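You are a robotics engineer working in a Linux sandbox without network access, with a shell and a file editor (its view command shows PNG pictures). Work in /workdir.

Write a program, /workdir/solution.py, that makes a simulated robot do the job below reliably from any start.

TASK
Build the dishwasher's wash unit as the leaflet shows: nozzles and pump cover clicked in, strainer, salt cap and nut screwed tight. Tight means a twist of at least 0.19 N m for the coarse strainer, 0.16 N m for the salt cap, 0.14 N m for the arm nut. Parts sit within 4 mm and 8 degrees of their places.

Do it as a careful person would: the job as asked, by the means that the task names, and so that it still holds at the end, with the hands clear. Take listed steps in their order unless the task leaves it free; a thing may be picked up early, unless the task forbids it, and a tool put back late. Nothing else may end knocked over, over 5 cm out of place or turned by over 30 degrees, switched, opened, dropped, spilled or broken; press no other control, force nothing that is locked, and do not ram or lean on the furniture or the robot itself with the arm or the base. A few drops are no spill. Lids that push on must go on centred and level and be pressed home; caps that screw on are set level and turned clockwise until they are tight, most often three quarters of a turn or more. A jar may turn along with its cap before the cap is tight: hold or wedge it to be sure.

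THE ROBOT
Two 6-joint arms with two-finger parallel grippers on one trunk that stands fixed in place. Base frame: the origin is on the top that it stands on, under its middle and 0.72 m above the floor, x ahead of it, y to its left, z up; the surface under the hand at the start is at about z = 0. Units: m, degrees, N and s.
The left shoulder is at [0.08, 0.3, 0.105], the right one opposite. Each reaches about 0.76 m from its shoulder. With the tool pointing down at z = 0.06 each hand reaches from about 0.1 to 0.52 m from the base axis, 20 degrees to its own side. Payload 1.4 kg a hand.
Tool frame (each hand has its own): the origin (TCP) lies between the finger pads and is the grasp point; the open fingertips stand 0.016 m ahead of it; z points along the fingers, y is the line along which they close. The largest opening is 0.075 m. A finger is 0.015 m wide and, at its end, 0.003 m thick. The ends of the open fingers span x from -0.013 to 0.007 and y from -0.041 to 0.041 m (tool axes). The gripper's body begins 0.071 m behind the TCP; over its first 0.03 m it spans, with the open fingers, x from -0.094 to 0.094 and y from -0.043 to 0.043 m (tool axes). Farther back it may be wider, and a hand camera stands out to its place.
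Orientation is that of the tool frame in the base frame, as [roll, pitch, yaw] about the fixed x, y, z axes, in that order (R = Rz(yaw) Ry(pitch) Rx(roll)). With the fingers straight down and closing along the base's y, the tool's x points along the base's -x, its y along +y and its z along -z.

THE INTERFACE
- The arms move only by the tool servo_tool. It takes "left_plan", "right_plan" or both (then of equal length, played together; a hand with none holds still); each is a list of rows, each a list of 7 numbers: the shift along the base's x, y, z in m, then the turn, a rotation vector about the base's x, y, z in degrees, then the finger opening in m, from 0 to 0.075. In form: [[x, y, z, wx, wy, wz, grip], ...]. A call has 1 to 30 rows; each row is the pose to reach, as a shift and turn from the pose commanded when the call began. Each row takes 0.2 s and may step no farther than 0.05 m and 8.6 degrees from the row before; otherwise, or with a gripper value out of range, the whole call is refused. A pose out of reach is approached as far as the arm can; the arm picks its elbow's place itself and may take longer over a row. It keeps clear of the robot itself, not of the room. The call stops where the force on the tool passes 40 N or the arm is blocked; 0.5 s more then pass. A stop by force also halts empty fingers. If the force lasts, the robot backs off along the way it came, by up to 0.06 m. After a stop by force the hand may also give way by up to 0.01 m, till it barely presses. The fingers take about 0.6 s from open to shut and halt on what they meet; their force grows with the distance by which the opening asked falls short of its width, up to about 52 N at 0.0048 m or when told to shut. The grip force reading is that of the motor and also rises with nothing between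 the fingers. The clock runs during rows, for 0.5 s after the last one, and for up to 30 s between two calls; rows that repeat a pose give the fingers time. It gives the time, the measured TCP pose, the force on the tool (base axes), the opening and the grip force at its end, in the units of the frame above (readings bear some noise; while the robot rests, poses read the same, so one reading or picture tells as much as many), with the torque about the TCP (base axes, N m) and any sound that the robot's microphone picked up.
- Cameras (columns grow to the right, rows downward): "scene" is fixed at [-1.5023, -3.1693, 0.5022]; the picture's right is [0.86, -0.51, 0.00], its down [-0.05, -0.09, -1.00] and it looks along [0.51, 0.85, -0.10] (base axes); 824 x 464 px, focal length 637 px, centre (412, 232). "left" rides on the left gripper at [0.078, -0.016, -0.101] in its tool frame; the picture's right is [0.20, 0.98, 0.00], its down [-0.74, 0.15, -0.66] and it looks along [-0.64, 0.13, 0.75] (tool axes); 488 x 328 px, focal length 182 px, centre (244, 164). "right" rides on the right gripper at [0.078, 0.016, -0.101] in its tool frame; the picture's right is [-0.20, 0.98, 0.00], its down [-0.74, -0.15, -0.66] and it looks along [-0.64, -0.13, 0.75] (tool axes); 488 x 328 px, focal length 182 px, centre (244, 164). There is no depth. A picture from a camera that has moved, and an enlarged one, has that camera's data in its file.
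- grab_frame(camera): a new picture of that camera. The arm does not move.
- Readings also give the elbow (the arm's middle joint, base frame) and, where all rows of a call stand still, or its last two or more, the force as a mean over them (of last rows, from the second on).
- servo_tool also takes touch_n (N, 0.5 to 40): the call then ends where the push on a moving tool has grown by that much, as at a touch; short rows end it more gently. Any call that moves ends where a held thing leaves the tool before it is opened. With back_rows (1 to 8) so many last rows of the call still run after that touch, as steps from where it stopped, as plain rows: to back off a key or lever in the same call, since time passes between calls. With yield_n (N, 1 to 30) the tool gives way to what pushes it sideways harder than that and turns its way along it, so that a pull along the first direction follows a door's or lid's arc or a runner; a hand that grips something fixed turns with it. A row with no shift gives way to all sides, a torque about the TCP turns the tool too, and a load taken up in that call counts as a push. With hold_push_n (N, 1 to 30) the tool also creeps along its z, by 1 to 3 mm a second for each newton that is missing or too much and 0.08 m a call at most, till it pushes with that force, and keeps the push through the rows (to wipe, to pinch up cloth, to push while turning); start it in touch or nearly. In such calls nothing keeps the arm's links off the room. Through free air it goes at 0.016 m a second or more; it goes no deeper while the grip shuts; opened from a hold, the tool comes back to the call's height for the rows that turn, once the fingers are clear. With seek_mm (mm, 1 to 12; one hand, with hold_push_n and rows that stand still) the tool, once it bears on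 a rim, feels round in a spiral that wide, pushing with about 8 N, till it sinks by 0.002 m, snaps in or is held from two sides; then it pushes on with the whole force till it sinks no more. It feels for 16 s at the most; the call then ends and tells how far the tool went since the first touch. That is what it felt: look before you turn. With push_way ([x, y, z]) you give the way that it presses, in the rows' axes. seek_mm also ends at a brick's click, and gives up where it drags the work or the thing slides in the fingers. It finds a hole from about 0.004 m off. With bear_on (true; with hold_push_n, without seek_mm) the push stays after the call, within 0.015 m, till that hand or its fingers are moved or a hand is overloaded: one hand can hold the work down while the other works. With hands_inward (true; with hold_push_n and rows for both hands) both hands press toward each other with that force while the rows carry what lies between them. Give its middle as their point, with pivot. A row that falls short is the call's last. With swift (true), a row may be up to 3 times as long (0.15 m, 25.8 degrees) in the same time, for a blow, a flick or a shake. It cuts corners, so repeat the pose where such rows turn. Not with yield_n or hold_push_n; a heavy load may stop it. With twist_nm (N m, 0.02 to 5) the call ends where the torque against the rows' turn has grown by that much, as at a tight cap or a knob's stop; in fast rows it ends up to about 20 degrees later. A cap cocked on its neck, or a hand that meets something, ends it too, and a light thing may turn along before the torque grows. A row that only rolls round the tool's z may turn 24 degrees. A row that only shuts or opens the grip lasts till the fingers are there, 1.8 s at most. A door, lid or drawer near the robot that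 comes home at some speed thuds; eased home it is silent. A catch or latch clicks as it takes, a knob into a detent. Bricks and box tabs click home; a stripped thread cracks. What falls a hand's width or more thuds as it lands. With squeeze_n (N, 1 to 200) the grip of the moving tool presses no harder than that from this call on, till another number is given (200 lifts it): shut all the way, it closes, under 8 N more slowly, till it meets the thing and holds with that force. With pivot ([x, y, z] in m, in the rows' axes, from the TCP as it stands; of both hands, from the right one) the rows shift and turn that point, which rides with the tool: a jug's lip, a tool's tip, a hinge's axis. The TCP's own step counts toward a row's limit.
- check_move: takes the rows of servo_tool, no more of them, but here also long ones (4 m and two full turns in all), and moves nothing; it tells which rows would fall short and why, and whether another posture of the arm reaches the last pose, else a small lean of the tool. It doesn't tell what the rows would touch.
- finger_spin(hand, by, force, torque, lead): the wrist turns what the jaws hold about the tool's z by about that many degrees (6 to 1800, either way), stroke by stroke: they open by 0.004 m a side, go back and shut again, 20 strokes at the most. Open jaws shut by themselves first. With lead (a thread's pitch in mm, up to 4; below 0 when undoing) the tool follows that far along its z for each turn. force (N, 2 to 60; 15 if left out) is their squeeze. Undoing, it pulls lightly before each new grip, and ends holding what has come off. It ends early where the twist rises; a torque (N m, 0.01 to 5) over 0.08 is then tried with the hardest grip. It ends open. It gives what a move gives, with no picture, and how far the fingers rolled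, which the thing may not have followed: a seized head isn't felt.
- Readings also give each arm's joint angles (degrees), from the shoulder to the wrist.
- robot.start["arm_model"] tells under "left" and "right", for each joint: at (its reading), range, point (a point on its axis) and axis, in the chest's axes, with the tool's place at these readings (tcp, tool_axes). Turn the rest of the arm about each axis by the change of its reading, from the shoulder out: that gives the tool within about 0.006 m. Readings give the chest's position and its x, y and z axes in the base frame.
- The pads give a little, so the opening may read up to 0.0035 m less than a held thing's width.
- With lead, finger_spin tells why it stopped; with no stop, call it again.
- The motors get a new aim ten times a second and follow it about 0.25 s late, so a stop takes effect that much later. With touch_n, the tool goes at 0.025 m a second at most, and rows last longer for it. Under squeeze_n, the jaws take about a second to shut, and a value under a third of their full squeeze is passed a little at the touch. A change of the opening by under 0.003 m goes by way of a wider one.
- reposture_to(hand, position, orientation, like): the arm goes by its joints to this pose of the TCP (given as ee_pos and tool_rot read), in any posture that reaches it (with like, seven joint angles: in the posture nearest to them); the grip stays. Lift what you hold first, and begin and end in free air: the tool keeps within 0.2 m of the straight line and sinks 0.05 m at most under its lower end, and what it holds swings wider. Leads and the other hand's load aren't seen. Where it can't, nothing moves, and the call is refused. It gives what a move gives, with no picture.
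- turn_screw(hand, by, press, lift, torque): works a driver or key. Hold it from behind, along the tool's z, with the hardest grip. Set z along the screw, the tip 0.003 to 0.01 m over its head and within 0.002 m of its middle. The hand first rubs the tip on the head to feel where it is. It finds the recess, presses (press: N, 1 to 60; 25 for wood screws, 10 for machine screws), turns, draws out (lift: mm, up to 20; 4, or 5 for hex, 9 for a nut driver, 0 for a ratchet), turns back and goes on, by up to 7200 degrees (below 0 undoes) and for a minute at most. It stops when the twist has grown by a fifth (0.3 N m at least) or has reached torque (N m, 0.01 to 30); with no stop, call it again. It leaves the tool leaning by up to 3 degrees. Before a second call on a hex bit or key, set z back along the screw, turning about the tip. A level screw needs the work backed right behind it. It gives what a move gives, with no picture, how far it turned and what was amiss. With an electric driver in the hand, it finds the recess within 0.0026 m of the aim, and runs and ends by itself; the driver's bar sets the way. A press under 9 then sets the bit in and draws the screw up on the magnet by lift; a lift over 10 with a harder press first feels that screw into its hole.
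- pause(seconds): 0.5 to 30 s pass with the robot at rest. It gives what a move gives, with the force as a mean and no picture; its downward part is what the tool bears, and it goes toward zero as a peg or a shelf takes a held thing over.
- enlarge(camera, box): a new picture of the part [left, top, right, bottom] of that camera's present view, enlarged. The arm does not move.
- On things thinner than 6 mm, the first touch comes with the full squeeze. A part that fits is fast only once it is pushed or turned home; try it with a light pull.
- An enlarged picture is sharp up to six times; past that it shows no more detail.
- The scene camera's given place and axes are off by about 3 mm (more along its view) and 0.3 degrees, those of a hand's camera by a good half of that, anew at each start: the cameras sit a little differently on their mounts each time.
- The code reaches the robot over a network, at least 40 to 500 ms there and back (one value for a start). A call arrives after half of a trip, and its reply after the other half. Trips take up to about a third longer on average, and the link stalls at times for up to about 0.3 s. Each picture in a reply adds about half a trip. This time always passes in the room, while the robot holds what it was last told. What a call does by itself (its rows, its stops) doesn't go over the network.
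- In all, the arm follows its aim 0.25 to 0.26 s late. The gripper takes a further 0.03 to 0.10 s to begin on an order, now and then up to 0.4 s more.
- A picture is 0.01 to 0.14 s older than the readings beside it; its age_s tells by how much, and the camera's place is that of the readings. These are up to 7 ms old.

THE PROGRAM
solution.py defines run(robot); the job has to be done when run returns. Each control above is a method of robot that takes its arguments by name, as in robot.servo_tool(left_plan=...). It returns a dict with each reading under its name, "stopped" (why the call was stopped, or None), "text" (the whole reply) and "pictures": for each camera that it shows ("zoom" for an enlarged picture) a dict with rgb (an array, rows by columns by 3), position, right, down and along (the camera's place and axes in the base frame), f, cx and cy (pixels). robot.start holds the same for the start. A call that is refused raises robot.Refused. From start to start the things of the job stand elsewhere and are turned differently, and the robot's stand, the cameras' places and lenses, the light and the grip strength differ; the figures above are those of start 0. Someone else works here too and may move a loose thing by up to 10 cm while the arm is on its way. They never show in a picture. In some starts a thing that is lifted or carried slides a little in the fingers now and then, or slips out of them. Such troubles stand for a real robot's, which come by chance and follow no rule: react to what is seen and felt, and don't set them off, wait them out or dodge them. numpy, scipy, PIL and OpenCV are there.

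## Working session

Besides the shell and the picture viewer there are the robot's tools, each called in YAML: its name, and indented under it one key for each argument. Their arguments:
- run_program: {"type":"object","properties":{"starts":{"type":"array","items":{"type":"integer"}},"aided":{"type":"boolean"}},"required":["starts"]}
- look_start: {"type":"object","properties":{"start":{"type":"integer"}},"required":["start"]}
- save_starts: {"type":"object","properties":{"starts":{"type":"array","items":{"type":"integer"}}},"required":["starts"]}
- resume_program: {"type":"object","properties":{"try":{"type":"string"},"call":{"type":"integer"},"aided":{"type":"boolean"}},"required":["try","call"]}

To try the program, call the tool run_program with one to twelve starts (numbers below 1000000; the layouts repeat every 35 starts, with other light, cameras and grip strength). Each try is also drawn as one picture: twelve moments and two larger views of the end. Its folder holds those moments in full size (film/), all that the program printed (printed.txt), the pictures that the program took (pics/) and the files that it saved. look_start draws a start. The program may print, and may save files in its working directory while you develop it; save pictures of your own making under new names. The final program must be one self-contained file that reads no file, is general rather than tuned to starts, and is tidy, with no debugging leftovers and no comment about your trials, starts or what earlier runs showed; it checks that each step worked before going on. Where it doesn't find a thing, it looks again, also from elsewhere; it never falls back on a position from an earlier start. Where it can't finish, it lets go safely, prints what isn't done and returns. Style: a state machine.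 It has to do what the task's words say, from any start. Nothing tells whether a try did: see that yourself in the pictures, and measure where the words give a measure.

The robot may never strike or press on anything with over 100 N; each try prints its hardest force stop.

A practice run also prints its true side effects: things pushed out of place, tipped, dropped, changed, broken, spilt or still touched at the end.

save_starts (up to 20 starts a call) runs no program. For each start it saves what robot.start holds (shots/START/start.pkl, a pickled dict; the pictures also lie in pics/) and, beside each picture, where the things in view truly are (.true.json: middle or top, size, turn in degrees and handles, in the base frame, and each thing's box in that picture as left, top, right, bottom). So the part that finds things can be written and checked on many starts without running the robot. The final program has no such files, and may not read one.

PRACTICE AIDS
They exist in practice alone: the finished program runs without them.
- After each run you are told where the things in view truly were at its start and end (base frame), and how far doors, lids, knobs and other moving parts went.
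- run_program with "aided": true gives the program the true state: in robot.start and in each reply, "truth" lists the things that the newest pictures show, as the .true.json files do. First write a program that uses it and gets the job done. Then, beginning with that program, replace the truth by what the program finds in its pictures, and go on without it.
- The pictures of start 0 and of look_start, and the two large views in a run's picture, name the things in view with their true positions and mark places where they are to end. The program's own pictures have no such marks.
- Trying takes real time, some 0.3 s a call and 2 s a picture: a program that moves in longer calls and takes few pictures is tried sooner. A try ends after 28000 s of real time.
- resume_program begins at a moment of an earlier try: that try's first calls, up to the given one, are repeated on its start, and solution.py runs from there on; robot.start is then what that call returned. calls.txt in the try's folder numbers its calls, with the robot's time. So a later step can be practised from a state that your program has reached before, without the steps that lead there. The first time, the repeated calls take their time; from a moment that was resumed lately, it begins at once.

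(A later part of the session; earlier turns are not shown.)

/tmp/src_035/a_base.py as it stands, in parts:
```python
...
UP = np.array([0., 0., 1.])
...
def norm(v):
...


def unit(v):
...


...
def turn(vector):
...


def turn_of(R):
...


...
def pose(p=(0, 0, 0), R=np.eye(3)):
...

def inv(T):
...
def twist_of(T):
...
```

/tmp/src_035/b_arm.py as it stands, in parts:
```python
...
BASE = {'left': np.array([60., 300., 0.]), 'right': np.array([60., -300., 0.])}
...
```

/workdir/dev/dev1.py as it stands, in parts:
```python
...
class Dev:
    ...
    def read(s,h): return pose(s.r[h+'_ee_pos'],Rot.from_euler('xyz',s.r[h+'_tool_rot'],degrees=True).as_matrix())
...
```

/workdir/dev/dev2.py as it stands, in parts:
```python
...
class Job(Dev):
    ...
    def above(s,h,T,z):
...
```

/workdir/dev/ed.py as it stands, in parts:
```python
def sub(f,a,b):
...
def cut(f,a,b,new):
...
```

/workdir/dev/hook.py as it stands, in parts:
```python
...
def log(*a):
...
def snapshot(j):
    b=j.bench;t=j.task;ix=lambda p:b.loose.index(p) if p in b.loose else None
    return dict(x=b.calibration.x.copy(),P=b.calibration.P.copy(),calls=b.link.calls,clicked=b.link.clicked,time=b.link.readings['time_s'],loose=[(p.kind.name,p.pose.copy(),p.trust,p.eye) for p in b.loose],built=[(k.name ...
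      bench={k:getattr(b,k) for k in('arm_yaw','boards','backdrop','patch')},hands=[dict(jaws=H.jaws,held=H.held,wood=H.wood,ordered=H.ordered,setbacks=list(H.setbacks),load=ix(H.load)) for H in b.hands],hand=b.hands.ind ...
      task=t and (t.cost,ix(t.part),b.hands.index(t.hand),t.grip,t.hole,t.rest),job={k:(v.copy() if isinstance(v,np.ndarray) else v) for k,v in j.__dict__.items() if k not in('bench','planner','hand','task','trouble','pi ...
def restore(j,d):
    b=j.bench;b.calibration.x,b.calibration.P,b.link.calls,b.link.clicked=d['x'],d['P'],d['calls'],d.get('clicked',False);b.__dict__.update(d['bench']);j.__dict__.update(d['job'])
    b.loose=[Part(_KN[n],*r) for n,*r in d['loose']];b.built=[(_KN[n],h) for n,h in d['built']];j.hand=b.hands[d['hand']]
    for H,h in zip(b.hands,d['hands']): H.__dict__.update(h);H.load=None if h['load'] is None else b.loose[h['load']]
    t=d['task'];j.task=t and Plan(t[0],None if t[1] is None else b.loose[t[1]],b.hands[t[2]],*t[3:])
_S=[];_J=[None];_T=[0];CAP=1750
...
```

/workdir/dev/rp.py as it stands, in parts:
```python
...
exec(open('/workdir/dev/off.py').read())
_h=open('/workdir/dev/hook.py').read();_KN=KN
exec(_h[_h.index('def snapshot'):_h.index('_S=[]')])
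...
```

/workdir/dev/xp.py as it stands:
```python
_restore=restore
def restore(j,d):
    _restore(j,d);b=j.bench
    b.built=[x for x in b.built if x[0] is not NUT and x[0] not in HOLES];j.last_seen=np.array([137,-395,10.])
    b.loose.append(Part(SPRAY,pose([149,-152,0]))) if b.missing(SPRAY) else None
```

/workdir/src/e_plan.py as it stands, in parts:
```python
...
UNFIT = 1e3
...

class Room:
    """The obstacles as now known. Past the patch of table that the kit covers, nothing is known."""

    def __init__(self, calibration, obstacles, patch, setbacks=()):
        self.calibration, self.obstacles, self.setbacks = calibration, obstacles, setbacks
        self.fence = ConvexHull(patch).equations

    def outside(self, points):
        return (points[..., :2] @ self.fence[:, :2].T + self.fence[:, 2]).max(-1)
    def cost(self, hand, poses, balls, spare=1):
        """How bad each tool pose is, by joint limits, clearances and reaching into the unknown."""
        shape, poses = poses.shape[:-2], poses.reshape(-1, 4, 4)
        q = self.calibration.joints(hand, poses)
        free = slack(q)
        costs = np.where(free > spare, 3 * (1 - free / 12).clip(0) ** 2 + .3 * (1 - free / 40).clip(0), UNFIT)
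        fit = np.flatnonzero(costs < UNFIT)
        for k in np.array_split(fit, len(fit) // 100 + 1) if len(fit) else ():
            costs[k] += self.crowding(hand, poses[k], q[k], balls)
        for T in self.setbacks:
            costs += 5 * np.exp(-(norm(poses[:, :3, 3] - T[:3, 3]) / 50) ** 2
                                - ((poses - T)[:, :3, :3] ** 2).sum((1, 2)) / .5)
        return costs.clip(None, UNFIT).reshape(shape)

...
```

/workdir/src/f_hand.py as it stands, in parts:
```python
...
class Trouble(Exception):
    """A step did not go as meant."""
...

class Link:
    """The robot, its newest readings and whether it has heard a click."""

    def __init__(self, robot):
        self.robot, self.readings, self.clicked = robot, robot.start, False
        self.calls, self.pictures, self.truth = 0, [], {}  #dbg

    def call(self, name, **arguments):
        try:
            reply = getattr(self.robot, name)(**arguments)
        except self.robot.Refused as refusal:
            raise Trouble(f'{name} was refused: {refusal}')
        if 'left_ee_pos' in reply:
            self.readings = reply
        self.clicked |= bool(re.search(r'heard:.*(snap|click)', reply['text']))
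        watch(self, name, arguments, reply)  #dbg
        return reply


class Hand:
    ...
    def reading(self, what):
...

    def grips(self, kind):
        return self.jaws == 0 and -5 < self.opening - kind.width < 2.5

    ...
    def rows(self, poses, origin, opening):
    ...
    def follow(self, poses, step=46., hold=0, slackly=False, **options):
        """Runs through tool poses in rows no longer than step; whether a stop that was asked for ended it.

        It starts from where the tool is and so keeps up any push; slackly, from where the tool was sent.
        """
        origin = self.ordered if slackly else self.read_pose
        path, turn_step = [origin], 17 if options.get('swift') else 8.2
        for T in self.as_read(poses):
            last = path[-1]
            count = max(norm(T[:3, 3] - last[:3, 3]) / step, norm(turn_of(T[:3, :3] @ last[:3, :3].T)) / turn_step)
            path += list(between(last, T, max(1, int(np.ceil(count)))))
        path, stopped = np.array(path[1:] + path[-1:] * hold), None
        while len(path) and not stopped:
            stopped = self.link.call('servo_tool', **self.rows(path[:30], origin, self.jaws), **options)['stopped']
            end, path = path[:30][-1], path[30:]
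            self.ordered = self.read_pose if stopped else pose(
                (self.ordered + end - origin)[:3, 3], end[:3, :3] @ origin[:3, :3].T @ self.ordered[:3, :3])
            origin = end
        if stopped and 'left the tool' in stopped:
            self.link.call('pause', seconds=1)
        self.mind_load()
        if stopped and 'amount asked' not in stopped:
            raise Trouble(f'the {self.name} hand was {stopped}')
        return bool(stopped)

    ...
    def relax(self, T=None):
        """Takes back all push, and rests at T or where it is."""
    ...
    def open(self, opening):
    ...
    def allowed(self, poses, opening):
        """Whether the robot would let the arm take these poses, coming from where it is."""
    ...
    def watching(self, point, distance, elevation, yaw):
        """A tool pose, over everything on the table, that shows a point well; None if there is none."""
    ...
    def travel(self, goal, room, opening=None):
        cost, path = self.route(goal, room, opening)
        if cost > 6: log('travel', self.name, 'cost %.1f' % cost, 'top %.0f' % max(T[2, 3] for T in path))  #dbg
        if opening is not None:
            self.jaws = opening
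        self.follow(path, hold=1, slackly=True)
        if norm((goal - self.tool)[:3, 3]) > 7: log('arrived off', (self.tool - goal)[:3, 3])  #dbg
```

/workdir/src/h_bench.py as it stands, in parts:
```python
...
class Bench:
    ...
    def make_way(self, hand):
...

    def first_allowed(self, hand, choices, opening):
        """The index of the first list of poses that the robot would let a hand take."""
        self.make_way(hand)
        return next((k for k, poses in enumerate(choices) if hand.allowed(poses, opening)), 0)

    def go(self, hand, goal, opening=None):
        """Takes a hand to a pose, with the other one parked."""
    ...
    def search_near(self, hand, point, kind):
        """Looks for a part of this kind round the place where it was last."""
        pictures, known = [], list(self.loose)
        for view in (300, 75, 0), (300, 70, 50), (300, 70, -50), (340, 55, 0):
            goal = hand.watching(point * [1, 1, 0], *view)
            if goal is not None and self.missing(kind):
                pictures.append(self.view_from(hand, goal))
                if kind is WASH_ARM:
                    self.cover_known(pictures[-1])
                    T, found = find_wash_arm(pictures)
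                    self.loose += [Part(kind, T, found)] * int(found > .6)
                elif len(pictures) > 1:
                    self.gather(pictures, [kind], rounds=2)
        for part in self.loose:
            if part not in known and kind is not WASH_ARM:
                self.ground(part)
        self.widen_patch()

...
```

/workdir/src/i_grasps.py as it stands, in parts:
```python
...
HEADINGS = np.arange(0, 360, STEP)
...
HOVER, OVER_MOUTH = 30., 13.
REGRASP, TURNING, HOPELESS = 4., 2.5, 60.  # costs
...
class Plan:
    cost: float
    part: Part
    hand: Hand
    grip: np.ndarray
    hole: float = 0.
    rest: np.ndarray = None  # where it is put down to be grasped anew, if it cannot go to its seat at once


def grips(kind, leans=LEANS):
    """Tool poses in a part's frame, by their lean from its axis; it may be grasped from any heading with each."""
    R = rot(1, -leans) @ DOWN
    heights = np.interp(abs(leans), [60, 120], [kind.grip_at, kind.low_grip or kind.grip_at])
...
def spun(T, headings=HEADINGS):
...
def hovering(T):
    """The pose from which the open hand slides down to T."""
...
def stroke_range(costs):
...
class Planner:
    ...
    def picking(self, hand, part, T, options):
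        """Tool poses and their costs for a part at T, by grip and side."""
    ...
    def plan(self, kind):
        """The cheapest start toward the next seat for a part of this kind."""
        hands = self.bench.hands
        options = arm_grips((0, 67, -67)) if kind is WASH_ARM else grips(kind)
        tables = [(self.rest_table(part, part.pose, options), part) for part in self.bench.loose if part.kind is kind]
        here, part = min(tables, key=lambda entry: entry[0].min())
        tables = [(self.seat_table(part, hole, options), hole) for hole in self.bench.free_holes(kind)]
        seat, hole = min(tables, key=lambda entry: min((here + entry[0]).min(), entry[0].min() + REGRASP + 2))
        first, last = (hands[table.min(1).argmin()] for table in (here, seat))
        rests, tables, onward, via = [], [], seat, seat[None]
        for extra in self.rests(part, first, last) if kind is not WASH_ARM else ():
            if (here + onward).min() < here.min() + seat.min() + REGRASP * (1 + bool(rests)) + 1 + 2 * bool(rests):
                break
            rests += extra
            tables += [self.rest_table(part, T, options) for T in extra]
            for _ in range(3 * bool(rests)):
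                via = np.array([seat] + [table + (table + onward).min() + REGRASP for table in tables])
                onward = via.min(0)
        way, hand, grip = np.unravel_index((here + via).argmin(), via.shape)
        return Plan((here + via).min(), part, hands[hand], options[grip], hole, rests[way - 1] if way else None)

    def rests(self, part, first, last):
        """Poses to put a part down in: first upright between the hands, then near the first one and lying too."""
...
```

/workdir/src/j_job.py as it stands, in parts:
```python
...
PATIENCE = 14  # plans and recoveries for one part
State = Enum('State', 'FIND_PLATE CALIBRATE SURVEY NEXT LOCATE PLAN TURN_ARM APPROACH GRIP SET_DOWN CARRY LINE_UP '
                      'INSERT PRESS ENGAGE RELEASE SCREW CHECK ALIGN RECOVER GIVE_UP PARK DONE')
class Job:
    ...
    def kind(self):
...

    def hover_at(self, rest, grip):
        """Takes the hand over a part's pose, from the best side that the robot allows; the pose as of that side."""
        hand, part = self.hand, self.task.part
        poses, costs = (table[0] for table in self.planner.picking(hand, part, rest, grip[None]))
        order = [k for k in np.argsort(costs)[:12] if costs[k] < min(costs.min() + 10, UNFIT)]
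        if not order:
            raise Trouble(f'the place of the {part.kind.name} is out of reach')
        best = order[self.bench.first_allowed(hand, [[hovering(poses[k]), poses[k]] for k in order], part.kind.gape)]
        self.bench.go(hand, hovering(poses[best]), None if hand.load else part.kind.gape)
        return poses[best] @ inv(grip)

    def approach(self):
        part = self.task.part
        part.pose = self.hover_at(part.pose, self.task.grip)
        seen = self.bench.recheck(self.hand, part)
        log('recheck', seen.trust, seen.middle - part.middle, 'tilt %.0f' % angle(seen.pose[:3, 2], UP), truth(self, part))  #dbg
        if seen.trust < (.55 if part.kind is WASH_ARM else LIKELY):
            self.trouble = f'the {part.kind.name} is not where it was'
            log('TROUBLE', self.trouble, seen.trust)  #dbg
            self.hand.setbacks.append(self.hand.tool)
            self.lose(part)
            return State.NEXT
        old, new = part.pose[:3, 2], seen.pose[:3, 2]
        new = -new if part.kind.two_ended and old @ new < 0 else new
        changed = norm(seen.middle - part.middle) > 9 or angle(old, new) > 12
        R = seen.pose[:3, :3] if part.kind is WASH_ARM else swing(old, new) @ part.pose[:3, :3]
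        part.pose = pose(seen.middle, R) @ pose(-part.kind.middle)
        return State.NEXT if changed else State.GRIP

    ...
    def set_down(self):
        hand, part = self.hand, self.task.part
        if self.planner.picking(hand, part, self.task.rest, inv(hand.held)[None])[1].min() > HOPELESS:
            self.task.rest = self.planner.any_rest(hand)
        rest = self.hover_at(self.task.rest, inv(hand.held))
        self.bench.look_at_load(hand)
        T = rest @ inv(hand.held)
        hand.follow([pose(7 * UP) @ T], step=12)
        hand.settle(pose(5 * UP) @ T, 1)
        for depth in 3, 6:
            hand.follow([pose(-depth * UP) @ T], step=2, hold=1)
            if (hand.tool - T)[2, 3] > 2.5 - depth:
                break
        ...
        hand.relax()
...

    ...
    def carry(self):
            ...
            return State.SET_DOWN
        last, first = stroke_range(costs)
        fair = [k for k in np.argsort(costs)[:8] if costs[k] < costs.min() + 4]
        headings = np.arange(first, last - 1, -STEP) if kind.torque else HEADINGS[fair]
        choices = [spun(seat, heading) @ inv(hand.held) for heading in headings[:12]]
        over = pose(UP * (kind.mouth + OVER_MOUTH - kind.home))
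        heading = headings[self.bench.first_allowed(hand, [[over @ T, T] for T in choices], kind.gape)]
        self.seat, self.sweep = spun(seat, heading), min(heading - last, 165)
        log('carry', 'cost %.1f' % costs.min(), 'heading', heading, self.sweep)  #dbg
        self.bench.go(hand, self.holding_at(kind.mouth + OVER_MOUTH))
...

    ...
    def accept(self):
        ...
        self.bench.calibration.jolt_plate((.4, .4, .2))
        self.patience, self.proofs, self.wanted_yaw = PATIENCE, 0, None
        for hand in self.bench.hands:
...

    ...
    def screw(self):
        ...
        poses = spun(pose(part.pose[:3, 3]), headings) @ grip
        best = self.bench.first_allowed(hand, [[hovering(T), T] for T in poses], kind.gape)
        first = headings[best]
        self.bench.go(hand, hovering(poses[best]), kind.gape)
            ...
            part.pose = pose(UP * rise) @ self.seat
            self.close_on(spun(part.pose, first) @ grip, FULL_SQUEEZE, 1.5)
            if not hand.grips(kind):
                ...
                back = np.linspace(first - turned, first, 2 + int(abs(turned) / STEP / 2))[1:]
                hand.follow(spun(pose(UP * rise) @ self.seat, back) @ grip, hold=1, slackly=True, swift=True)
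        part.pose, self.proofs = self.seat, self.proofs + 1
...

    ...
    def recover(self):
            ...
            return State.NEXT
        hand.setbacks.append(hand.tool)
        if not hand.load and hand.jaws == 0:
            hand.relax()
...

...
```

```bash
cd /workdir; W=200 dev/lg 038 630 800 'inspect|^[0-9|]* sight |plate ' | head -130
```

```text
634|1097 == NEXT
634|1097 == LOCATE
634|1097 == NEXT
634|1097 == SURVEY
673|1170 == NEXT
673|1170 == PLAN
673|1170 plan arm nut right cost 2.5 lean 25 hole 0 rest None at [ 139.1 -394.8   12.4]
673|1170 == APPROACH
674|1170 not allowed 8 right hand would fall short: row 8 (row 8: the arm would meet the robot's body; short by 0.016 m and 0.0 degrees; no clear posture reaches the last pose from here; it does with 
675|1170 not allowed 7 right hand would fall short: row 7 (row 7: the arm would meet the robot's body; short by 0.028 m and 0.0 degrees; no clear posture reaches the last pose from here; it does with 
676|1170 not allowed 8 right hand would fall short: row 8 (row 8: the arm would meet the robot's body; short by 0.007 m and 0.0 degrees; no clear posture reaches the last pose from here; it does with 
677|1170 not allowed 7 right hand would fall short: row 5, 6, 7 (row 5: the arm would meet the robot's body; short by 0.009 m and 4.0 degrees; no clear posture reaches the last pose from here; it does
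678|1170 not allowed 9 right hand would fall short: row 7, 8, 9 (row 7: the arm would meet the robot's body; short by 0.01 m and 6.0 degrees; no clear posture reaches the last pose from here; it does 
679|1170 not allowed 9 right hand would fall short: row 8, 9 (row 8: the arm would meet the robot's body; short by 0.005 m and 4.0 degrees; no clear posture reaches the last pose from here; it does wi
681|1178 recheck 0.74 [-4.3 -1.8 -3.3] tilt 0 TRUE [ 137. -395.   11.] y89 t0
681|1178 == GRIP
683|1181  # servo_tool  right hand out of reach, approached as far as the arm can: row 1 (row 1: the arm would meet the robot's body; short by 0.003 m and 0.0 degrees)
684|1182  # servo_tool  right hand out of reach, approached as far as the arm can: row 1 (row 1: the arm would meet the robot's body; short by 0.014 m and 0.0 degrees)
684|1182   settle [ 0.2  0.3 14.3]
685|1183  # servo_tool  right hand out of reach, approached as far as the arm can: row 1 (row 1: the arm would meet the robot's body; short by 0.014 m and 0.0 degrees)
685|1183   settle [ 0.2  0.3 14.2]
685|1183 close [ 0.2  0.3 14.2] F 0.60
685|1183 TROUBLE GRIP the fingers met something on their way down
685|1183 == RECOVER
686|1185 == NEXT
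686|1185 == PLAN
686|1185 plan arm nut right cost 3.6 lean -20 hole 0 rest None at [ 134.8 -396.6    9. ]
686|1185 == APPROACH
687|1185 not allowed 9 right hand would fall short: row 1, 2, 3, 4 (row 1: joint 4 at its end (1 is at the shoulder); short by 0.036 m and 6.0 degrees; another posture of the arm reaches the last pose
688|1189  # servo_tool  right hand out of reach, approached as far as the arm can: row 2 (row 2: joint 4 at its end (1 is at the shoulder); short by 0.012 m and 0.0 degrees)
688|1189 arrived off [ 33.1 -35.1  91.6]
689|1189 recheck 0.80 [-0.2  0.5 -2.1] tilt 0 TRUE [ 137. -395.   11.] y89 t0
689|1189 == GRIP
691|1195   settle [ 0.3  0.1 -0.7]
693|1198   settle [ 0.8 -0.2  3.5]
694|1199   settle [ 1.  -0.3  3.3]
694|1199 close [ 1.  -0.3  3.3] F 13.40
695|1201 shut 32.80 36.00
696|1202  # servo_tool  right hand out of reach, approached as far as the arm can: row 2 (row 2: the arm would meet the robot's body; short by 0.009 m and 10.0 degrees)
697|1202 held 0.66 0.67 [ 3.7 -0.7  2.4  0.5 -0.2  0. ]
697|1202 == CARRY
698|1202 carry cost 0.6 heading 270.00 30.00
700|1213 arrived off [  0.3  -0.6 -16.9]
700|1213 == LINE_UP
701|1214   settle [  0.    0.4 -16. ]
703|1214 seat 0.76 [-0.2 -0.4 -0.9] yaw -0.4
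704|1214 held 0.69 0.69 [ 0.3 -0.3  1.2  0.5  2.1 -0. ]
704|1214 == INSERT
706|1218   settle [-0.   1.5 -2.9]
707|1219   settle [-0.8  1.3 -2.9]
708|1220   settle [-0.7  1.  -2.7]
708|1220 near [-0.9  0.9] 122.78 F -0.70
709|1222 lower 118.80 [ 1.  -3.2] 126.87 F 0.00 
710|1226 lower 118.80 [ 1.  -1.8] 122.12 F 0.10 wiggled
710|1226 == ENGAGE
711|1228  # servo_tool stopped in row 6 (right hand): the force on the tool passed its limit at 40 N (the readings are from after the stop); the commanded pose is now the measured one 
711|1228 TROUBLE ENGAGE the right hand was stopped in row 6 (right hand): the force on the tool passed its limit at 40 N (the readings are from after the stop); the commanded pose is now the measured 
711|1228 == RECOVER
712|1230 == NEXT
712|1230 == CARRY
713|1230 carry cost 0.6 heading 37.50 15.00
713|1230 travel right cost 6.3 top 250
715|1239 == LINE_UP
717|1239 seat 0.72 [-0.   0.5 -0.3] yaw -0.4
718|1239 held 0.66 0.68 [-1.1  0.   3.5  1.2 -3.4 -0. ]
720|1239 seat 0.71 [ 0.1  0.6 -0.4] yaw -0.4
721|1239 held 0.62 0.62 [ 0.   0.   0.1  0.8 -0.6  0. ]
723|1239 seat 0.71 [ 0.1  0.5 -0.3] yaw -0.4
724|1239 held 0.64 0.62 [ 0.   0.  -0.   0.2 -0.1  0. ]
726|1239 seat 0.71 [ 0.1  0.4 -0.2] yaw -0.4
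727|1239 held 0.66 0.67 [ 0.  -0.  -0.   0.1  0.   0. ]
727|1239 TROUBLE LINE_UP the arm nut cannot be lined up
727|1239 == RECOVER
728|1248 == NEXT
728|1248 == CARRY
729|1248 carry cost 6.1 heading 22.50 7.50
730|1250 == LINE_UP
731|1251   settle [-0.6 -0.3 -1.9]
733|1251 seat 0.72 [ 0.5  0.6 -0.4] yaw -0.4
734|1251 held 0.71 0.72 [-0.1 -0.   0.4 -0.3  0.4 -0. ]
734|1251 == INSERT
736|1255   settle [-0.2 -0.6 -0.5]
736|1255 near [-0.2 -0.5] 124.98 F -0.70
737|1257 lower 118.80 [-1.2  0.2] 122.95 F 1.80 
737|1257 == ENGAGE
738|1258 stroke 7.37 False False [-1.6  0.5  2.3] T -0.01 F 3.90 TRUE [280. -41. 133.] y-7 t0
738|1258 == RELEASE
740|1261 == SCREW
740|1261 screwing right 3.36 480.00 337.50 lean 15
741|1261 travel right cost 6.6 top 251
745|1270 seat 0.76 [-0.7  0.4 -0.5] yaw -0.4
746|1270 on thread 0.64 [ 0.1  1.6 11.7]
748|1274   settle [-0.5  0.7 -0.9]
749|1276 close [0.3 0.7 2.2] F 0.70
751|1281 stroke 141.51 False True [ 0.7 -0.5  3.3] T 0.05 F 5.60 TRUE [280. -41. 132.] y-148 t0
754|1286   settle [-0.4  0.8 -0.4]
754|1286 close [-0.4  0.8 -0.4] F -0.60
756|1290 stroke 141.46 False True [ 1.6 -0.6  1.7] T 0.07 F 3.00 TRUE [280. -41. 132.] y70 t0
759|1296   settle [0.7 0.8 0.3]
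759|1296 close [0.7 0.8 0.3] F 0.00
761|1300 stroke 141.54 False True [ 1.9 -1.   2.4] T -0.02 F 3.50 TRUE [280. -41. 131.] y-73 t0
764|1306   settle [-0.1  0.1 -1.5]
764|1306 close [-0.1  0.1 -1.5] F -0.10
766|1310 stroke 141.56 False True [ 1.3 -0.5  1.1] T 0.01 F 3.20 TRUE [280. -41. 130.] y146 t0
769|1315   settle [ 0.9  1.1 -0. ]
769|1315 close [ 0.9  1.1 -0. ] F 0.20
771|1320 stroke 141.22 False True [ 2.2 -0.9  1.9] T 0.07 F 4.90 TRUE [280. -41. 129.] y5 t0
774|1325   settle [ 0.3  1.1 -0.7]
774|1325 close [ 0.3  1.1 -0.7] F -0.80
776|1329 stroke 141.44 False True [ 1.6 -0.5  1.6] T 0.05 F 4.20 TRUE [280. -41. 128.] y-137 t0
779|1335   settle [-0.3  0.9  0.3]
779|1335 close [-0.3  0.9  0.3] F -1.30
781|1340 stroke 141.77 False True [ 2.4 -1.2  2.4] T 0.01 F 4.90 TRUE [280. -41. 128.] y83 t0
784|1346   settle [ 0.1 -0.7  0.7]
784|1346 close [ 0.1 -0.7  0.7] F -1.20
786|1350 stroke 141.24 False True [ 1.1 -0.3  2.8] T 0.05 F 5.30 TRUE [280. -41. 127.] y-59 t0
789|1355   settle [0.3 0.2 0.3]
789|1355 close [0.3 0.2 0.3] F -0.30
791|1360 stroke 141.71 False True [ 1.3 -0.5  2.3] T 0.02 F 5.80 TRUE [280. -41. 126.] y160 t0
792|1361 Traceback (most recent call last):
```

```bash
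cd /workdir; export OMP_NUM_THREADS=1; python - <<'EOF'
exec(open('/workdir/dev/ed.py').read())
f='f_hand.py'
cut(f,"            stopped = self.link.call('servo_tool'","        if stopped and 'left the tool'",'''            reply = self.link.call('servo_tool', **self.rows(path[:30], origin, self.jaws), **options)
            stopped, end, path = reply['stopped'], path[:30][-1], path[30:]
            turned = turn(turn_of(end[:3, :3] @ origin[:3, :3].T @ self.ordered[:3, :3]))
            self.ordered, origin = pose((self.ordered + end - origin)[:3, 3], turned), end
            if stopped or 'out of reach' in reply['text']:
                self.ordered = origin = self.read_pose
                if not stopped and len(path):
                    stopped = 'stopped short of a pose that the arm cannot take'
            strained(self)  #dbg
''')
sub(f,'''        if norm((goal - self.tool)[:3, 3]) > 7: log('arrived off', (self.tool - goal)[:3, 3])  #dbg
''','''        if norm((goal - self.tool)[:3, 3]) > 6:
            log('arrived off', (self.tool - goal)[:3, 3], self.reading('wrist_force'))  #dbg
            if norm(np.array(self.reading('wrist_force'))) > 8:
                self.relax()
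                raise Trouble(f'the {self.name} hand met something on its way')
            self.ordered = self.read_pose
''')
sub('e_plan.py','''        for T in self.setbacks:
            costs += 5 * np.exp(-(norm(poses[:, :3, 3] - T[:3, 3]) / 50) ** 2
                                - ((poses - T)[:, :3, :3] ** 2).sum((1, 2)) / .5)
''','''        costs += sum(shunning(poses, T) for T in self.setbacks)
''')
sub('e_plan.py','class Room:','''def shunning(poses, T):
    """Cost of being near a pose at which something went wrong."""
    apart = (poses - T)[..., :3, :]
    return 5 * np.exp(-(norm(apart[..., 3]) / 50) ** 2 - (apart[..., :3] ** 2).sum((-2, -1)) / .5)


class Room:''')
f='h_bench.py'
cut(f,"    def first_allowed(","    def go(",'''    def best_allowed(self, hand, poses, above, costs, opening):
        """The index of the cheapest tool pose that the robot would let a hand come down to from above."""
        self.make_way(hand)
        limit = min(costs.min() + 25, UNFIT)
        for _ in range(25):
            k = np.unravel_index(costs.argmin(), costs.shape)
            if costs[k] >= limit:
                break
            if hand.allowed([above[k], poses[k], pose(-3 * UP) @ poses[k]], opening):
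                return k
            hand.setbacks.append(poses[k])
            costs = costs + shunning(poses, poses[k])
            costs[k] = UNFIT
        raise OutOfReach(f'the {hand.name} hand cannot get there')

''')
sub(f,'''        pictures, known = [], list(self.loose)
''','''        pictures, known, way = [], list(self.loose), (point - BASE[hand.name]) * [1, 1, 0]
        spot = BASE[hand.name] + unit(way) * np.clip(norm(way), 270, 560)
''')
sub(f,"hand.watching(point * [1, 1, 0], *view)","hand.watching(spot, *view)")
sub('f_hand.py','class Link:','''class OutOfReach(Trouble):
    """The robot would not let an arm take a pose."""


class Link:''')
f='i_grasps.py'
cut(f,"    hand: Hand\n    grip:","def grips(",'''    hand: Hand
    grips: np.ndarray
    onward: np.ndarray  # cost of the rest of the way, by grip
    hole: float
    rest: np.ndarray  # where it is put down to be grasped anew, if it cannot go to its seat at once
    grip: np.ndarray


''')
sub(f,"        return Plan((here + via).min(), part, hands[hand], options[grip], hole, rests[way - 1] if way else None)","        rest = rests[way - 1] if way else None\n        return Plan((here + via).min(), part, hands[hand], options, via[way, hand], hole, rest, options[grip])")
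f='j_job.py'
cut(f,"    def hover_at(","        seen = self.bench.recheck",'''    def hover_at(self, rest, options, onward):
        """Takes the hand over a part's pose as it best may; the grip chosen, and the pose as of the side chosen."""
        hand, part = self.hand, self.task.part
        poses, costs = self.planner.picking(hand, part, rest, options)
        grip, side = self.bench.best_allowed(hand, poses, hovering(poses), costs + onward[:, None], part.kind.gape)
        self.bench.go(hand, hovering(poses[grip, side]), None if hand.load else part.kind.gape)
        return options[grip], poses[grip, side] @ inv(options[grip])

    def approach(self):
        part = self.task.part
        self.task.grip, part.pose = self.hover_at(part.pose, self.task.grips, self.task.onward)
''')
sub(f,"        rest = self.hover_at(self.task.rest, inv(hand.held))\n","        _, rest = self.hover_at(self.task.rest, inv(hand.held)[None], np.zeros(1))\n")
sub(f,"        if self.planner.picking(hand, part, self.task.rest, inv(hand.held)[None])[1].min() > HOPELESS:","        cost = self.planner.picking(hand, part, self.task.rest, inv(hand.held)[None])[1].min()\n        if cost > HOPELESS or isinstance(self.trouble, OutOfReach):")
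cut(f,"        last, first = stroke_range(costs)\n        fair","        log('carry'",'''        last, first = stroke_range(costs)
        sweeps = np.minimum((HEADINGS - last) % 360, 165) * ((HEADINGS - last) % 360 <= first - last)
        poses, over = spun(seat) @ inv(hand.held), pose(UP * (kind.mouth + OVER_MOUTH - kind.home))
        costs += (165 - sweeps) / 40 if kind.torque else 0
        best, = self.bench.best_allowed(hand, poses, over @ poses, costs, kind.gape)
        self.seat, self.sweep, heading = spun(seat, HEADINGS[best]), sweeps[best], HEADINGS[best]
''')
sub(f,"        self.seat, self.sweep, heading = spun(seat, HEADINGS[best]), sweeps[best], HEADINGS[best]\n","        self.seat, self.sweep = spun(seat, HEADINGS[best]), sweeps[best]\n")
sub(f,"'heading', heading, self.sweep","'heading', HEADINGS[best], self.sweep")
sub(f,"        best = self.bench.first_allowed(hand, [[hovering(T), T] for T in poses], kind.gape)\n","        best, = self.bench.best_allowed(hand, poses, hovering(poses), (first - headings) / 10, kind.gape)\n")
sub(f,"FULL_SQUEEZE, 1.5)","FULL_SQUEEZE, 1.8)")
sub(f,"@ grip, hold=1, slackly=True, swift=True)","@ grip, hold=2, slackly=True, swift=True)")
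sub(f,'''        hand.setbacks.append(hand.tool)
        if not hand.load and hand.jaws == 0:''','''        if isinstance(self.trouble, OutOfReach):
            return State.NEXT
        hand.setbacks.append(hand.tool)
        if not hand.load and hand.jaws == 0:''')
sub(f,"self.patience, self.proofs, self.wanted_yaw = PATIENCE, 0, None","self.patience, self.proofs, self.wanted_yaw, self.trouble = PATIENCE, 0, None, None")
s=open('/workdir/dev/hook.py').read()
s=s.replace("t.grip,t.hole,t.rest)","t.grips,t.onward,t.hole,t.rest,t.grip)").replace("j.task=t and Plan(","j.task=t and len(t)==8 and Plan(")
s+='''
def strained(h):
    d=twist_of(inv(h.read_pose)@h.ordered);F=np.array(h.reading('wrist_force'))
    if _S and _S[-1][0] not in('PRESS',) and (norm(d[:3])>8 or norm(d[3:])>3.5 or norm(F)>9): log('  strain',h.name,(h.ordered-h.read_pose)[:3,3],norm(d[3:]),'F',F)
'''
open('/workdir/dev/hook.py','w').write(s)
EOF
grep -n "first_allowed" src/*.py; dev/mx.sh 14 dev/xp.py
```

```text
(no output)
```

resume_program:
  try: "035_start11"
  call: 634
  aided: true

```text
start 11: the program ran to its end; ended at 1564 s after 269 calls; force stops 0; side effects: none; picture: runs/039_start11/film.png
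truly, at the start (base frame, m): sump plate middle [0.28, -0.041, 0.062], turned -91.0 degrees; check valve middle [0.311, 0.364, 0.023], turned 161.0 degrees; mesh sleeve middle [0.242, 0.323, 0.028], turned 152.0 degrees; arm pillar middle [0.532, 0.266, 0.031], turned 56.0 degrees; bearing ring middle [0.35, -0.29, 0.02], turned -90.0 degrees; wash arm middle [0.445, -0.03, 0.019], turned -90.0 degrees; thrust washer middle [0.35, -0.38, 0.018], turned -90.0 degrees; pump cover middle [0.125, 0.079, 0.017], turned 41.0 degrees; coarse strainer middle [0.433, 0.364, 0.038], turned -177.0 degrees; salt cap middle [0.381, 0.281, 0.019], turned 147.0 degrees; arm nut middle [0.138, -0.386, 0.011], turned 88.0 degrees; drive nozzle middle [0.467, -0.295, 0.011], turned 9.0 degrees; spray nozzle middle [0.321, -0.481, 0.011], turned -30.0 degrees; spray nozzle middle [0.516, -0.341, 0.011], turned -54.0 degrees; sump board middle [0.339, 0.276, 0.012], turned -88.0 degrees; nozzle board middle [0.33, -0.335, 0.01], turned -90.0 degrees
truly, at the end (base frame, m): sump plate middle [0.279, -0.04, 0.062], turned -94.0 degrees; mesh sleeve middle [0.245, 0.044, 0.042], turned 47.0 degrees; arm pillar middle [0.279, -0.041, 0.053], turned -25.0 degrees; wash arm middle [0.279, -0.041, 0.099], turned -94.0 degrees; thrust washer middle [0.279, -0.041, 0.108], turned 61.0 degrees; pump cover middle [0.332, 0.031, 0.039], turned 30.0 degrees; coarse strainer middle [0.245, 0.044, 0.054], turned -35.0 degrees; salt cap middle [0.234, -0.12, 0.033], turned 108.0 degrees; arm nut middle [0.279, -0.04, 0.121], turned -107.0 degrees; spray nozzle middle [0.24, -0.315, 0.023], turned -135.0 degrees; spray nozzle middle [0.288, 0.083, 0.109], turned 55.0 degrees; spray nozzle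 middle [0.159, -0.244, 0.011], turned 74.0 degrees; drive nozzle middle [0.467, -0.295, 0.011], turned 9.0 degrees; spray nozzle middle [0.273, -0.127, 0.109], turned 15.0 degrees; spray nozzle middle [0.286, 0.045, 0.109], turned 45.0 degrees; drive nozzle middle [0.263, -0.2, 0.011], turned -89.0 degrees
built 14 calls 903 cpu 54 real 03:33 1178
783|1377 BACK OFF spray nozzle 1 118.70 -0.20
795|1394 BACK OFF spray nozzle 2 118.87 -0.30
807|1412 BACK OFF spray nozzle 3 108.50 -5.30
813|1416 TROUBLE check failed spray nozzle 0.73 [ 0.3 -0.6  2.4] 0.85
852|1488 BACK OFF spray nozzle 1 105.97 -6.90
858|1492 TROUBLE check failed spray nozzle 0.68 [ 0.4 -0.5  2.2] 0.64
```

```bash
cd /workdir; W=130 dev/lg 039 634 760 'inspect|^[0-9|]* sight |plate |==|settle|close' | head -60;  W=130 dev/lg 039 760 905 'inspect|^[0-9|]* sight |plate |== [^PRC]|== (CARRY|PLAN)|settle'
```

```text
645|1117 plan arm nut right cost 3.3 lean -15 hole 0 rest None at [ 137.8 -394.8   11. ]
648|1126 recheck 0.68 [ 0.3 -0.4 -2.3] tilt 0 TRUE [ 137. -395.   11.] y89 t0
651|1131 shut 32.80 40.10
653|1133 held 0.74 0.74 [-0.2 -0.7  1.  -0.1  0.1  0. ]
654|1133 carry cost 4.7 heading 262.50 0.00
657|1141 seat 0.75 [-0.2 -0.5 -0.7] yaw -0.4
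658|1141 held 0.71 0.70 [-0.1 -0.   0.1  0.1 -0.   0. ]
662|1148 near [-0.7 -0.2] 125.27 F -0.40
663|1149 lower 118.80 [0.5 1.1] 122.05 F 2.10 
664|1150 stroke 6.43 False False [0.2 1.6 2.6] T 0.04 F 1.10 TRUE [279. -41. 133.] y-132 t0
666|1153 screwing right 3.00 487.50 330.00 lean 10
667|1153 not allowed 6 right hand would fall short: row 4 (row 4: joint 4 at its end (1 is at the shoulder); short by 0.005 m and 
671|1158 seat 0.74 [-0.2  0.3 -0.8] yaw -0.4
672|1158 on thread 0.69 [ 0.7  1.3 11.3]
676|1167 stroke 119.46 False True [ 0.1 -0.   2.4] T 0.03 F 1.10 TRUE [280. -41. 133.] y109 t0
680|1175 stroke 119.67 False True [-0.1 -0.   2.7] T -0.01 F 0.10 TRUE [280. -41. 132.] y-9 t0
684|1183 stroke 119.55 False True [0.  0.1 2.3] T 0.02 F 2.00 TRUE [280. -41. 131.] y-128 t0
688|1191 stroke 119.48 False True [-0.1  0.1  2.7] T 0.02 F 1.00 TRUE [280. -41. 131.] y112 t0
692|1200 stroke 119.27 False True [-0.6  0.4  2.2] T -0.04 F 1.60 TRUE [279. -41. 130.] y-7 t0
696|1208 stroke 119.46 False True [-0.3  0.1  3.1] T 0.04 F 2.80 TRUE [280. -41. 129.] y-126 t0
700|1217 stroke 119.75 False True [-0.5  0.4  2.6] T 0.04 F 1.70 TRUE [279. -41. 129.] y113 t0
704|1225 stroke 119.26 False True [-0.4  0.6  2. ] T 0.03 F 0.50 TRUE [280. -41. 128.] y-5 t0
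708|1234 stroke 119.59 False True [-0.   0.   2.3] T -0.02 F 2.40 TRUE [279. -41. 127.] y-124 t0
712|1242 stroke 119.57 False True [-0.3  0.1  2.8] T 0.03 F -0.70 TRUE [280. -41. 127.] y116 t0
716|1250 stroke 119.53 False True [-0.2  0.1  2. ] T 0.03 F 1.10 TRUE [279. -41. 126.] y-4 t0
720|1258 stroke 119.35 False True [-0.2  0.4  2.9] T 0.02 F 2.70 TRUE [279. -41. 125.] y-123 t0
724|1266 stroke 119.35 False True [0.1 0.2 2.5] T 0.00 F 0.90 TRUE [279. -41. 125.] y118 t0
728|1275 stroke 119.47 False True [0.  0.4 2.6] T -0.02 F 1.50 TRUE [279. -41. 124.] y-1 t0
732|1284 stroke 119.42 False True [-0.2  0.   3. ] T 0.01 F 0.40 TRUE [279. -41. 123.] y-120 t0
736|1294 stroke 119.58 False False [-0.6  0.3  2. ] T 0.03 F 0.10 TRUE [279. -41. 123.] y120 t0
740|1304 stroke 119.28 False False [0.2 0.1 1.7] T 0.00 F 1.20 TRUE [279. -41. 122.] y0 t0
745|1315  # servo_tool stopped in row 16 (right hand): the torque grew by the amount asked; the commanded pose is now the measured
746|1316 twist 0.63
747|1318 eased 0.08
747|1318 stroke 107.76 True False [-0.3 -0.4  1.9] T 0.08 F 0.90 TRUE [279. -41. 121.] y-107 t0
751|1325  # servo_tool stopped in row 2 (right hand): the torque grew by the amount asked; the commanded pose is now the measured 
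752|1326 twist 0.18
753|1328 twist 0.53
754|1329 eased 0.19
754|1329 stroke 4.63 True False [ 1.9 -2.4  2.9] T 0.19 F -0.20 TRUE [279. -41. 121.] y-107 t0
758|1332 seat 0.78 [-0.4  0.1 -0.8] yaw -0.4
759|1332 check arm nut 0.64 [ 0.5  1.1 -0.5] tilt 1.1 TRUE [279. -41. 121.] y-107 t0
759|1332 plan spray nozzle left cost 0.5 lean 10 hole -124 rest None at [156.  -49.5  11. ]
763|1348 recheck 0.70 [ 1.9 -5.  -3.2] tilt 0 TRUE [159. -49.  11.] y43 t0
766|1353 close [-0.1  0.3 -1.8] F 0.30
767|1355 shut 13.50 37.80
769|1356 held 0.88 0.88 [-0.7  0.2  2.4 -0.2  0.5  0. ]
770|1356 carry cost 2.9 heading 30.00 90.00
773|1361 seat 0.89 [-0.7  0.2 -0.4] yaw -1.4
774|1361 held 0.84 0.85 [-0.2 -0.   0.2 -0.1  0.2  0. ]
776|1365 near [-0.4 -0.1] 109.76 F 0.10
777|1366 lower 100.30 [ 0.4 -0.3] 100.94 F 1.90 
777|1366 == PRESS
778|1368 press [ 0.3 -1. ] 99.45 F 3.80
779|1370 press [ 0.8 -0.7] 98.41 F 6.90
780|1372 press [ 1.5 -0.8] 97.34 F 9.20
781|1373 press [ 2.1 -1.6] 96.19 F 13.40
782|1375 press [ 2.9 -1.9] 95.55 F 14.90
783|1377 BACK OFF spray nozzle 1 118.70 -0.20
785|1377 seat 0.87 [-1.2 -1.  -0.7] yaw -1.1
786|1377 held 0.86 0.86 [ 0.  -0.   0.   0.1  0.1  0. ]
788|1382 near [-0.1 -0.1] 108.49 F 0.20
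789|1383 lower 100.30 [-0.1  0.3] 101.20 F 1.40 
789|1383 == PRESS
790|1385 press [ 0.4 -0.1] 99.61 F 5.00
791|1386 press [ 0.9 -0.7] 98.52 F 7.70
792|1388 press [ 1.7 -1.5] 97.53 F 9.90
793|1390 press [ 2.4 -1.8] 96.76 F 13.90
794|1391 press [ 2.8 -2.3] 95.79 F 15.70
795|1394 BACK OFF spray nozzle 2 118.87 -0.30
797|1394 seat 0.85 [-1.6 -0.8 -1. ] yaw -1.0
798|1394 held 0.86 0.86 [ 0.  0. -0.  0.  0. -0.]
799|1397 near [ 0.5 -0.2] 108.99 F -0.20
800|1399 lower 100.30 [ 0.6 -0.8] 101.60 F 1.00 
800|1399 == PRESS
801|1401 press [-0.  -1.3] 99.04 F 2.50
802|1402 press [ 0.6 -1.2] 97.41 F 4.90
803|1404 press [ 1.  -1.4] 95.01 F 7.20
804|1406 press [ 1.4 -1.2] 93.00 F 9.90
805|1407 press [ 2.  -1.2] 91.80 F 12.70
806|1409 press [ 1.9 -1.6] 90.73 F 16.60
807|1412 BACK OFF spray nozzle 3 108.50 -5.30
808|1413 == RELEASE
810|1416 == CHECK
812|1416 seat 0.82 [-1.1 -0.7 -1.2] yaw 1.1
813|1416 check spray nozzle 0.73 [ 0.3 -0.6  2.4] tilt 0.9 TRUE [285.  83. 112.] y56 t1
813|1416 TROUBLE check failed spray nozzle 0.73 [ 0.3 -0.6  2.4] 0.85
813|1416 plan spray nozzle left cost 0.6 lean 20 hole -86 rest None at [ 149. -152.   11.]
816|1430 recheck 0.71 [-0.8 -3.6 -0.7] tilt 0 TRUE [ 149. -152.   11.] y19 t0
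818|1434 close [ 0.2  0.8 -1.3] F -0.70
819|1436 shut 13.40 37.50
821|1438 held 0.89 0.89 [ 1.3  0.1  0.4  0.1 -0.1  0. ]
822|1438 carry cost 0.8 heading 37.50 82.50
825|1443 seat 0.92 [-0.3 -0.3 -0.8] yaw 1.3
826|1443 held 0.82 0.83 [ 0.1  0.  -0.1 -0.1  0.1  0. ]
828|1447 near [-0.2  0.4] 109.11 F -0.10
829|1449 lower 100.30 [ 0.2 -0.8] 102.77 F 0.90 
829|1449 == PRESS
830|1450 press [ 0.3 -1.1] 100.40 F 3.30
831|1452 press [ 1.  -0.9] 99.21 F 4.10
832|1454 press [ 1.4 -1.2] 97.21 F 7.40
833|1455  # servo_tool  heard: snap
833|1455 press [ 1.6 -1.2] 93.24 F 8.70
834|1457 eased [ 1.3 -0.9] 99.07 F -1.40
834|1457 == RELEASE
836|1460 == CHECK
838|1460 seat 0.94 [-0.5  0.5 -0.8] yaw 0.7
839|1460 check spray nozzle 0.78 [ 0.8 -0.9 -1. ] tilt 1.6 TRUE [284.  46. 109.] y47 t1
839|1460 plan spray nozzle left cost 0.7 lean 15 hole -124 rest None at [282.5  80.  111.1]
842|1469 recheck 0.62 [ 3.6  0.1 -1.7] tilt 0 TRUE [286.  84. 112.] y56 t1
844|1473 close [ 0.1  0.6 -1.9] F 0.70
845|1475 shut 13.20 38.20
845|1475 == PRESS
846|1476 press [ 0.4 -0.6] 93.91 F 1.90
847|1478 press [ 1.2 -0.3] 92.29 F 4.90
848|1480 press [ 1.2 -0.9] 91.21 F 7.00
849|1481 press [ 2.2 -0.8] 89.15 F 9.40
850|1483 press [ 2.1 -1.5] 88.05 F 12.90
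851|1484 press [ 2.1 -1.9] 87.10 F 16.70
852|1488 BACK OFF spray nozzle 1 105.97 -6.90
853|1489 == RELEASE
855|1492 == CHECK
857|1492 seat 0.91 [-0.3  0.4 -1. ] yaw -0.3
858|1492 check spray nozzle 0.68 [ 0.4 -0.5  2.2] tilt 0.6 TRUE [288.  83. 113.] y55 t1
858|1492 TROUBLE check failed spray nozzle 0.68 [ 0.4 -0.5  2.2] 0.64
858|1492 plan spray nozzle left cost 0.7 lean 15 hole -124 rest None at [286.8  81.2 111.2]
861|1501 recheck 0.64 [ 0.7 -0.5 -0.5] tilt 0 TRUE [288.  83. 113.] y55 t1
863|1505 close [ 0.2 -0.  -1.4] F 0.90
864|1507 shut 13.50 37.30
864|1507 == PRESS
865|1508 press [-0.1 -0.2] 95.68 F 2.50
866|1510 press [ 0.1 -0.8] 94.47 F 5.30
867|1512 press [ 1.4 -0.3] 93.15 F 6.90
868|1513  # servo_tool  heard: snap
868|1513 press [ 1.7 -0.7] 88.80 F 8.70
869|1515 eased [0.9 0.1] 99.64 F 0.40
869|1515 == RELEASE
871|1518 == CHECK
873|1518 seat 0.92 [-0.5  0.3 -1. ] yaw -1.4
874|1518 check spray nozzle 0.66 [-0.2  0.1 -0.4] tilt 1.9 TRUE [291.  84. 109.] y55 t4
874|1518 plan spray nozzle right cost 1.6 lean 35 hole 86 rest None at [ 520.3 -344.5   11. ]
878|1530 recheck 0.63 [-2.7  2.6  1.8] tilt 0 TRUE [ 516. -341.   11.] y-54 t0
881|1535 close [-0.3  0.1 -0.8] F 0.60
882|1537 shut 13.60 37.70
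884|1539 held 0.85 0.85 [ 0.1 -0.7  1.   0.3  0.4 -0. ]
885|1539 carry cost 2.0 heading 142.50 82.50
888|1544 seat 0.93 [-1.4  1.1 -0.4] yaw -1.1
889|1544 held 0.91 0.90 [ 0.4 -0.1 -0.2  0.1  0.6  0. ]
892|1549 near [-0.4 -0.1] 108.53 F 0.60
893|1551 lower 100.30 [1.1 0.3] 102.93 F 1.60 
893|1551 == PRESS
894|1552 press [ 1.8 -0.1] 100.74 F 5.00
895|1554 press [2.6 0.6] 99.02 F 6.70
896|1556 press [4.  0.7] 96.16 F 6.50
897|1557  # servo_tool  heard: snap
897|1557 press [4.8 0.7] 93.77 F 9.40
898|1559 eased [ 3.6 -0.3] 99.27 F -0.50
898|1559 == RELEASE
900|1562 == CHECK
902|1562 seat 0.92 [-0.5 -0.2 -0.1] yaw -0.2
903|1562 check spray nozzle 0.71 [ 1.   0.9 -1.1] tilt 1.1 TRUE [ 273. -127.  109.] y15 t2
```

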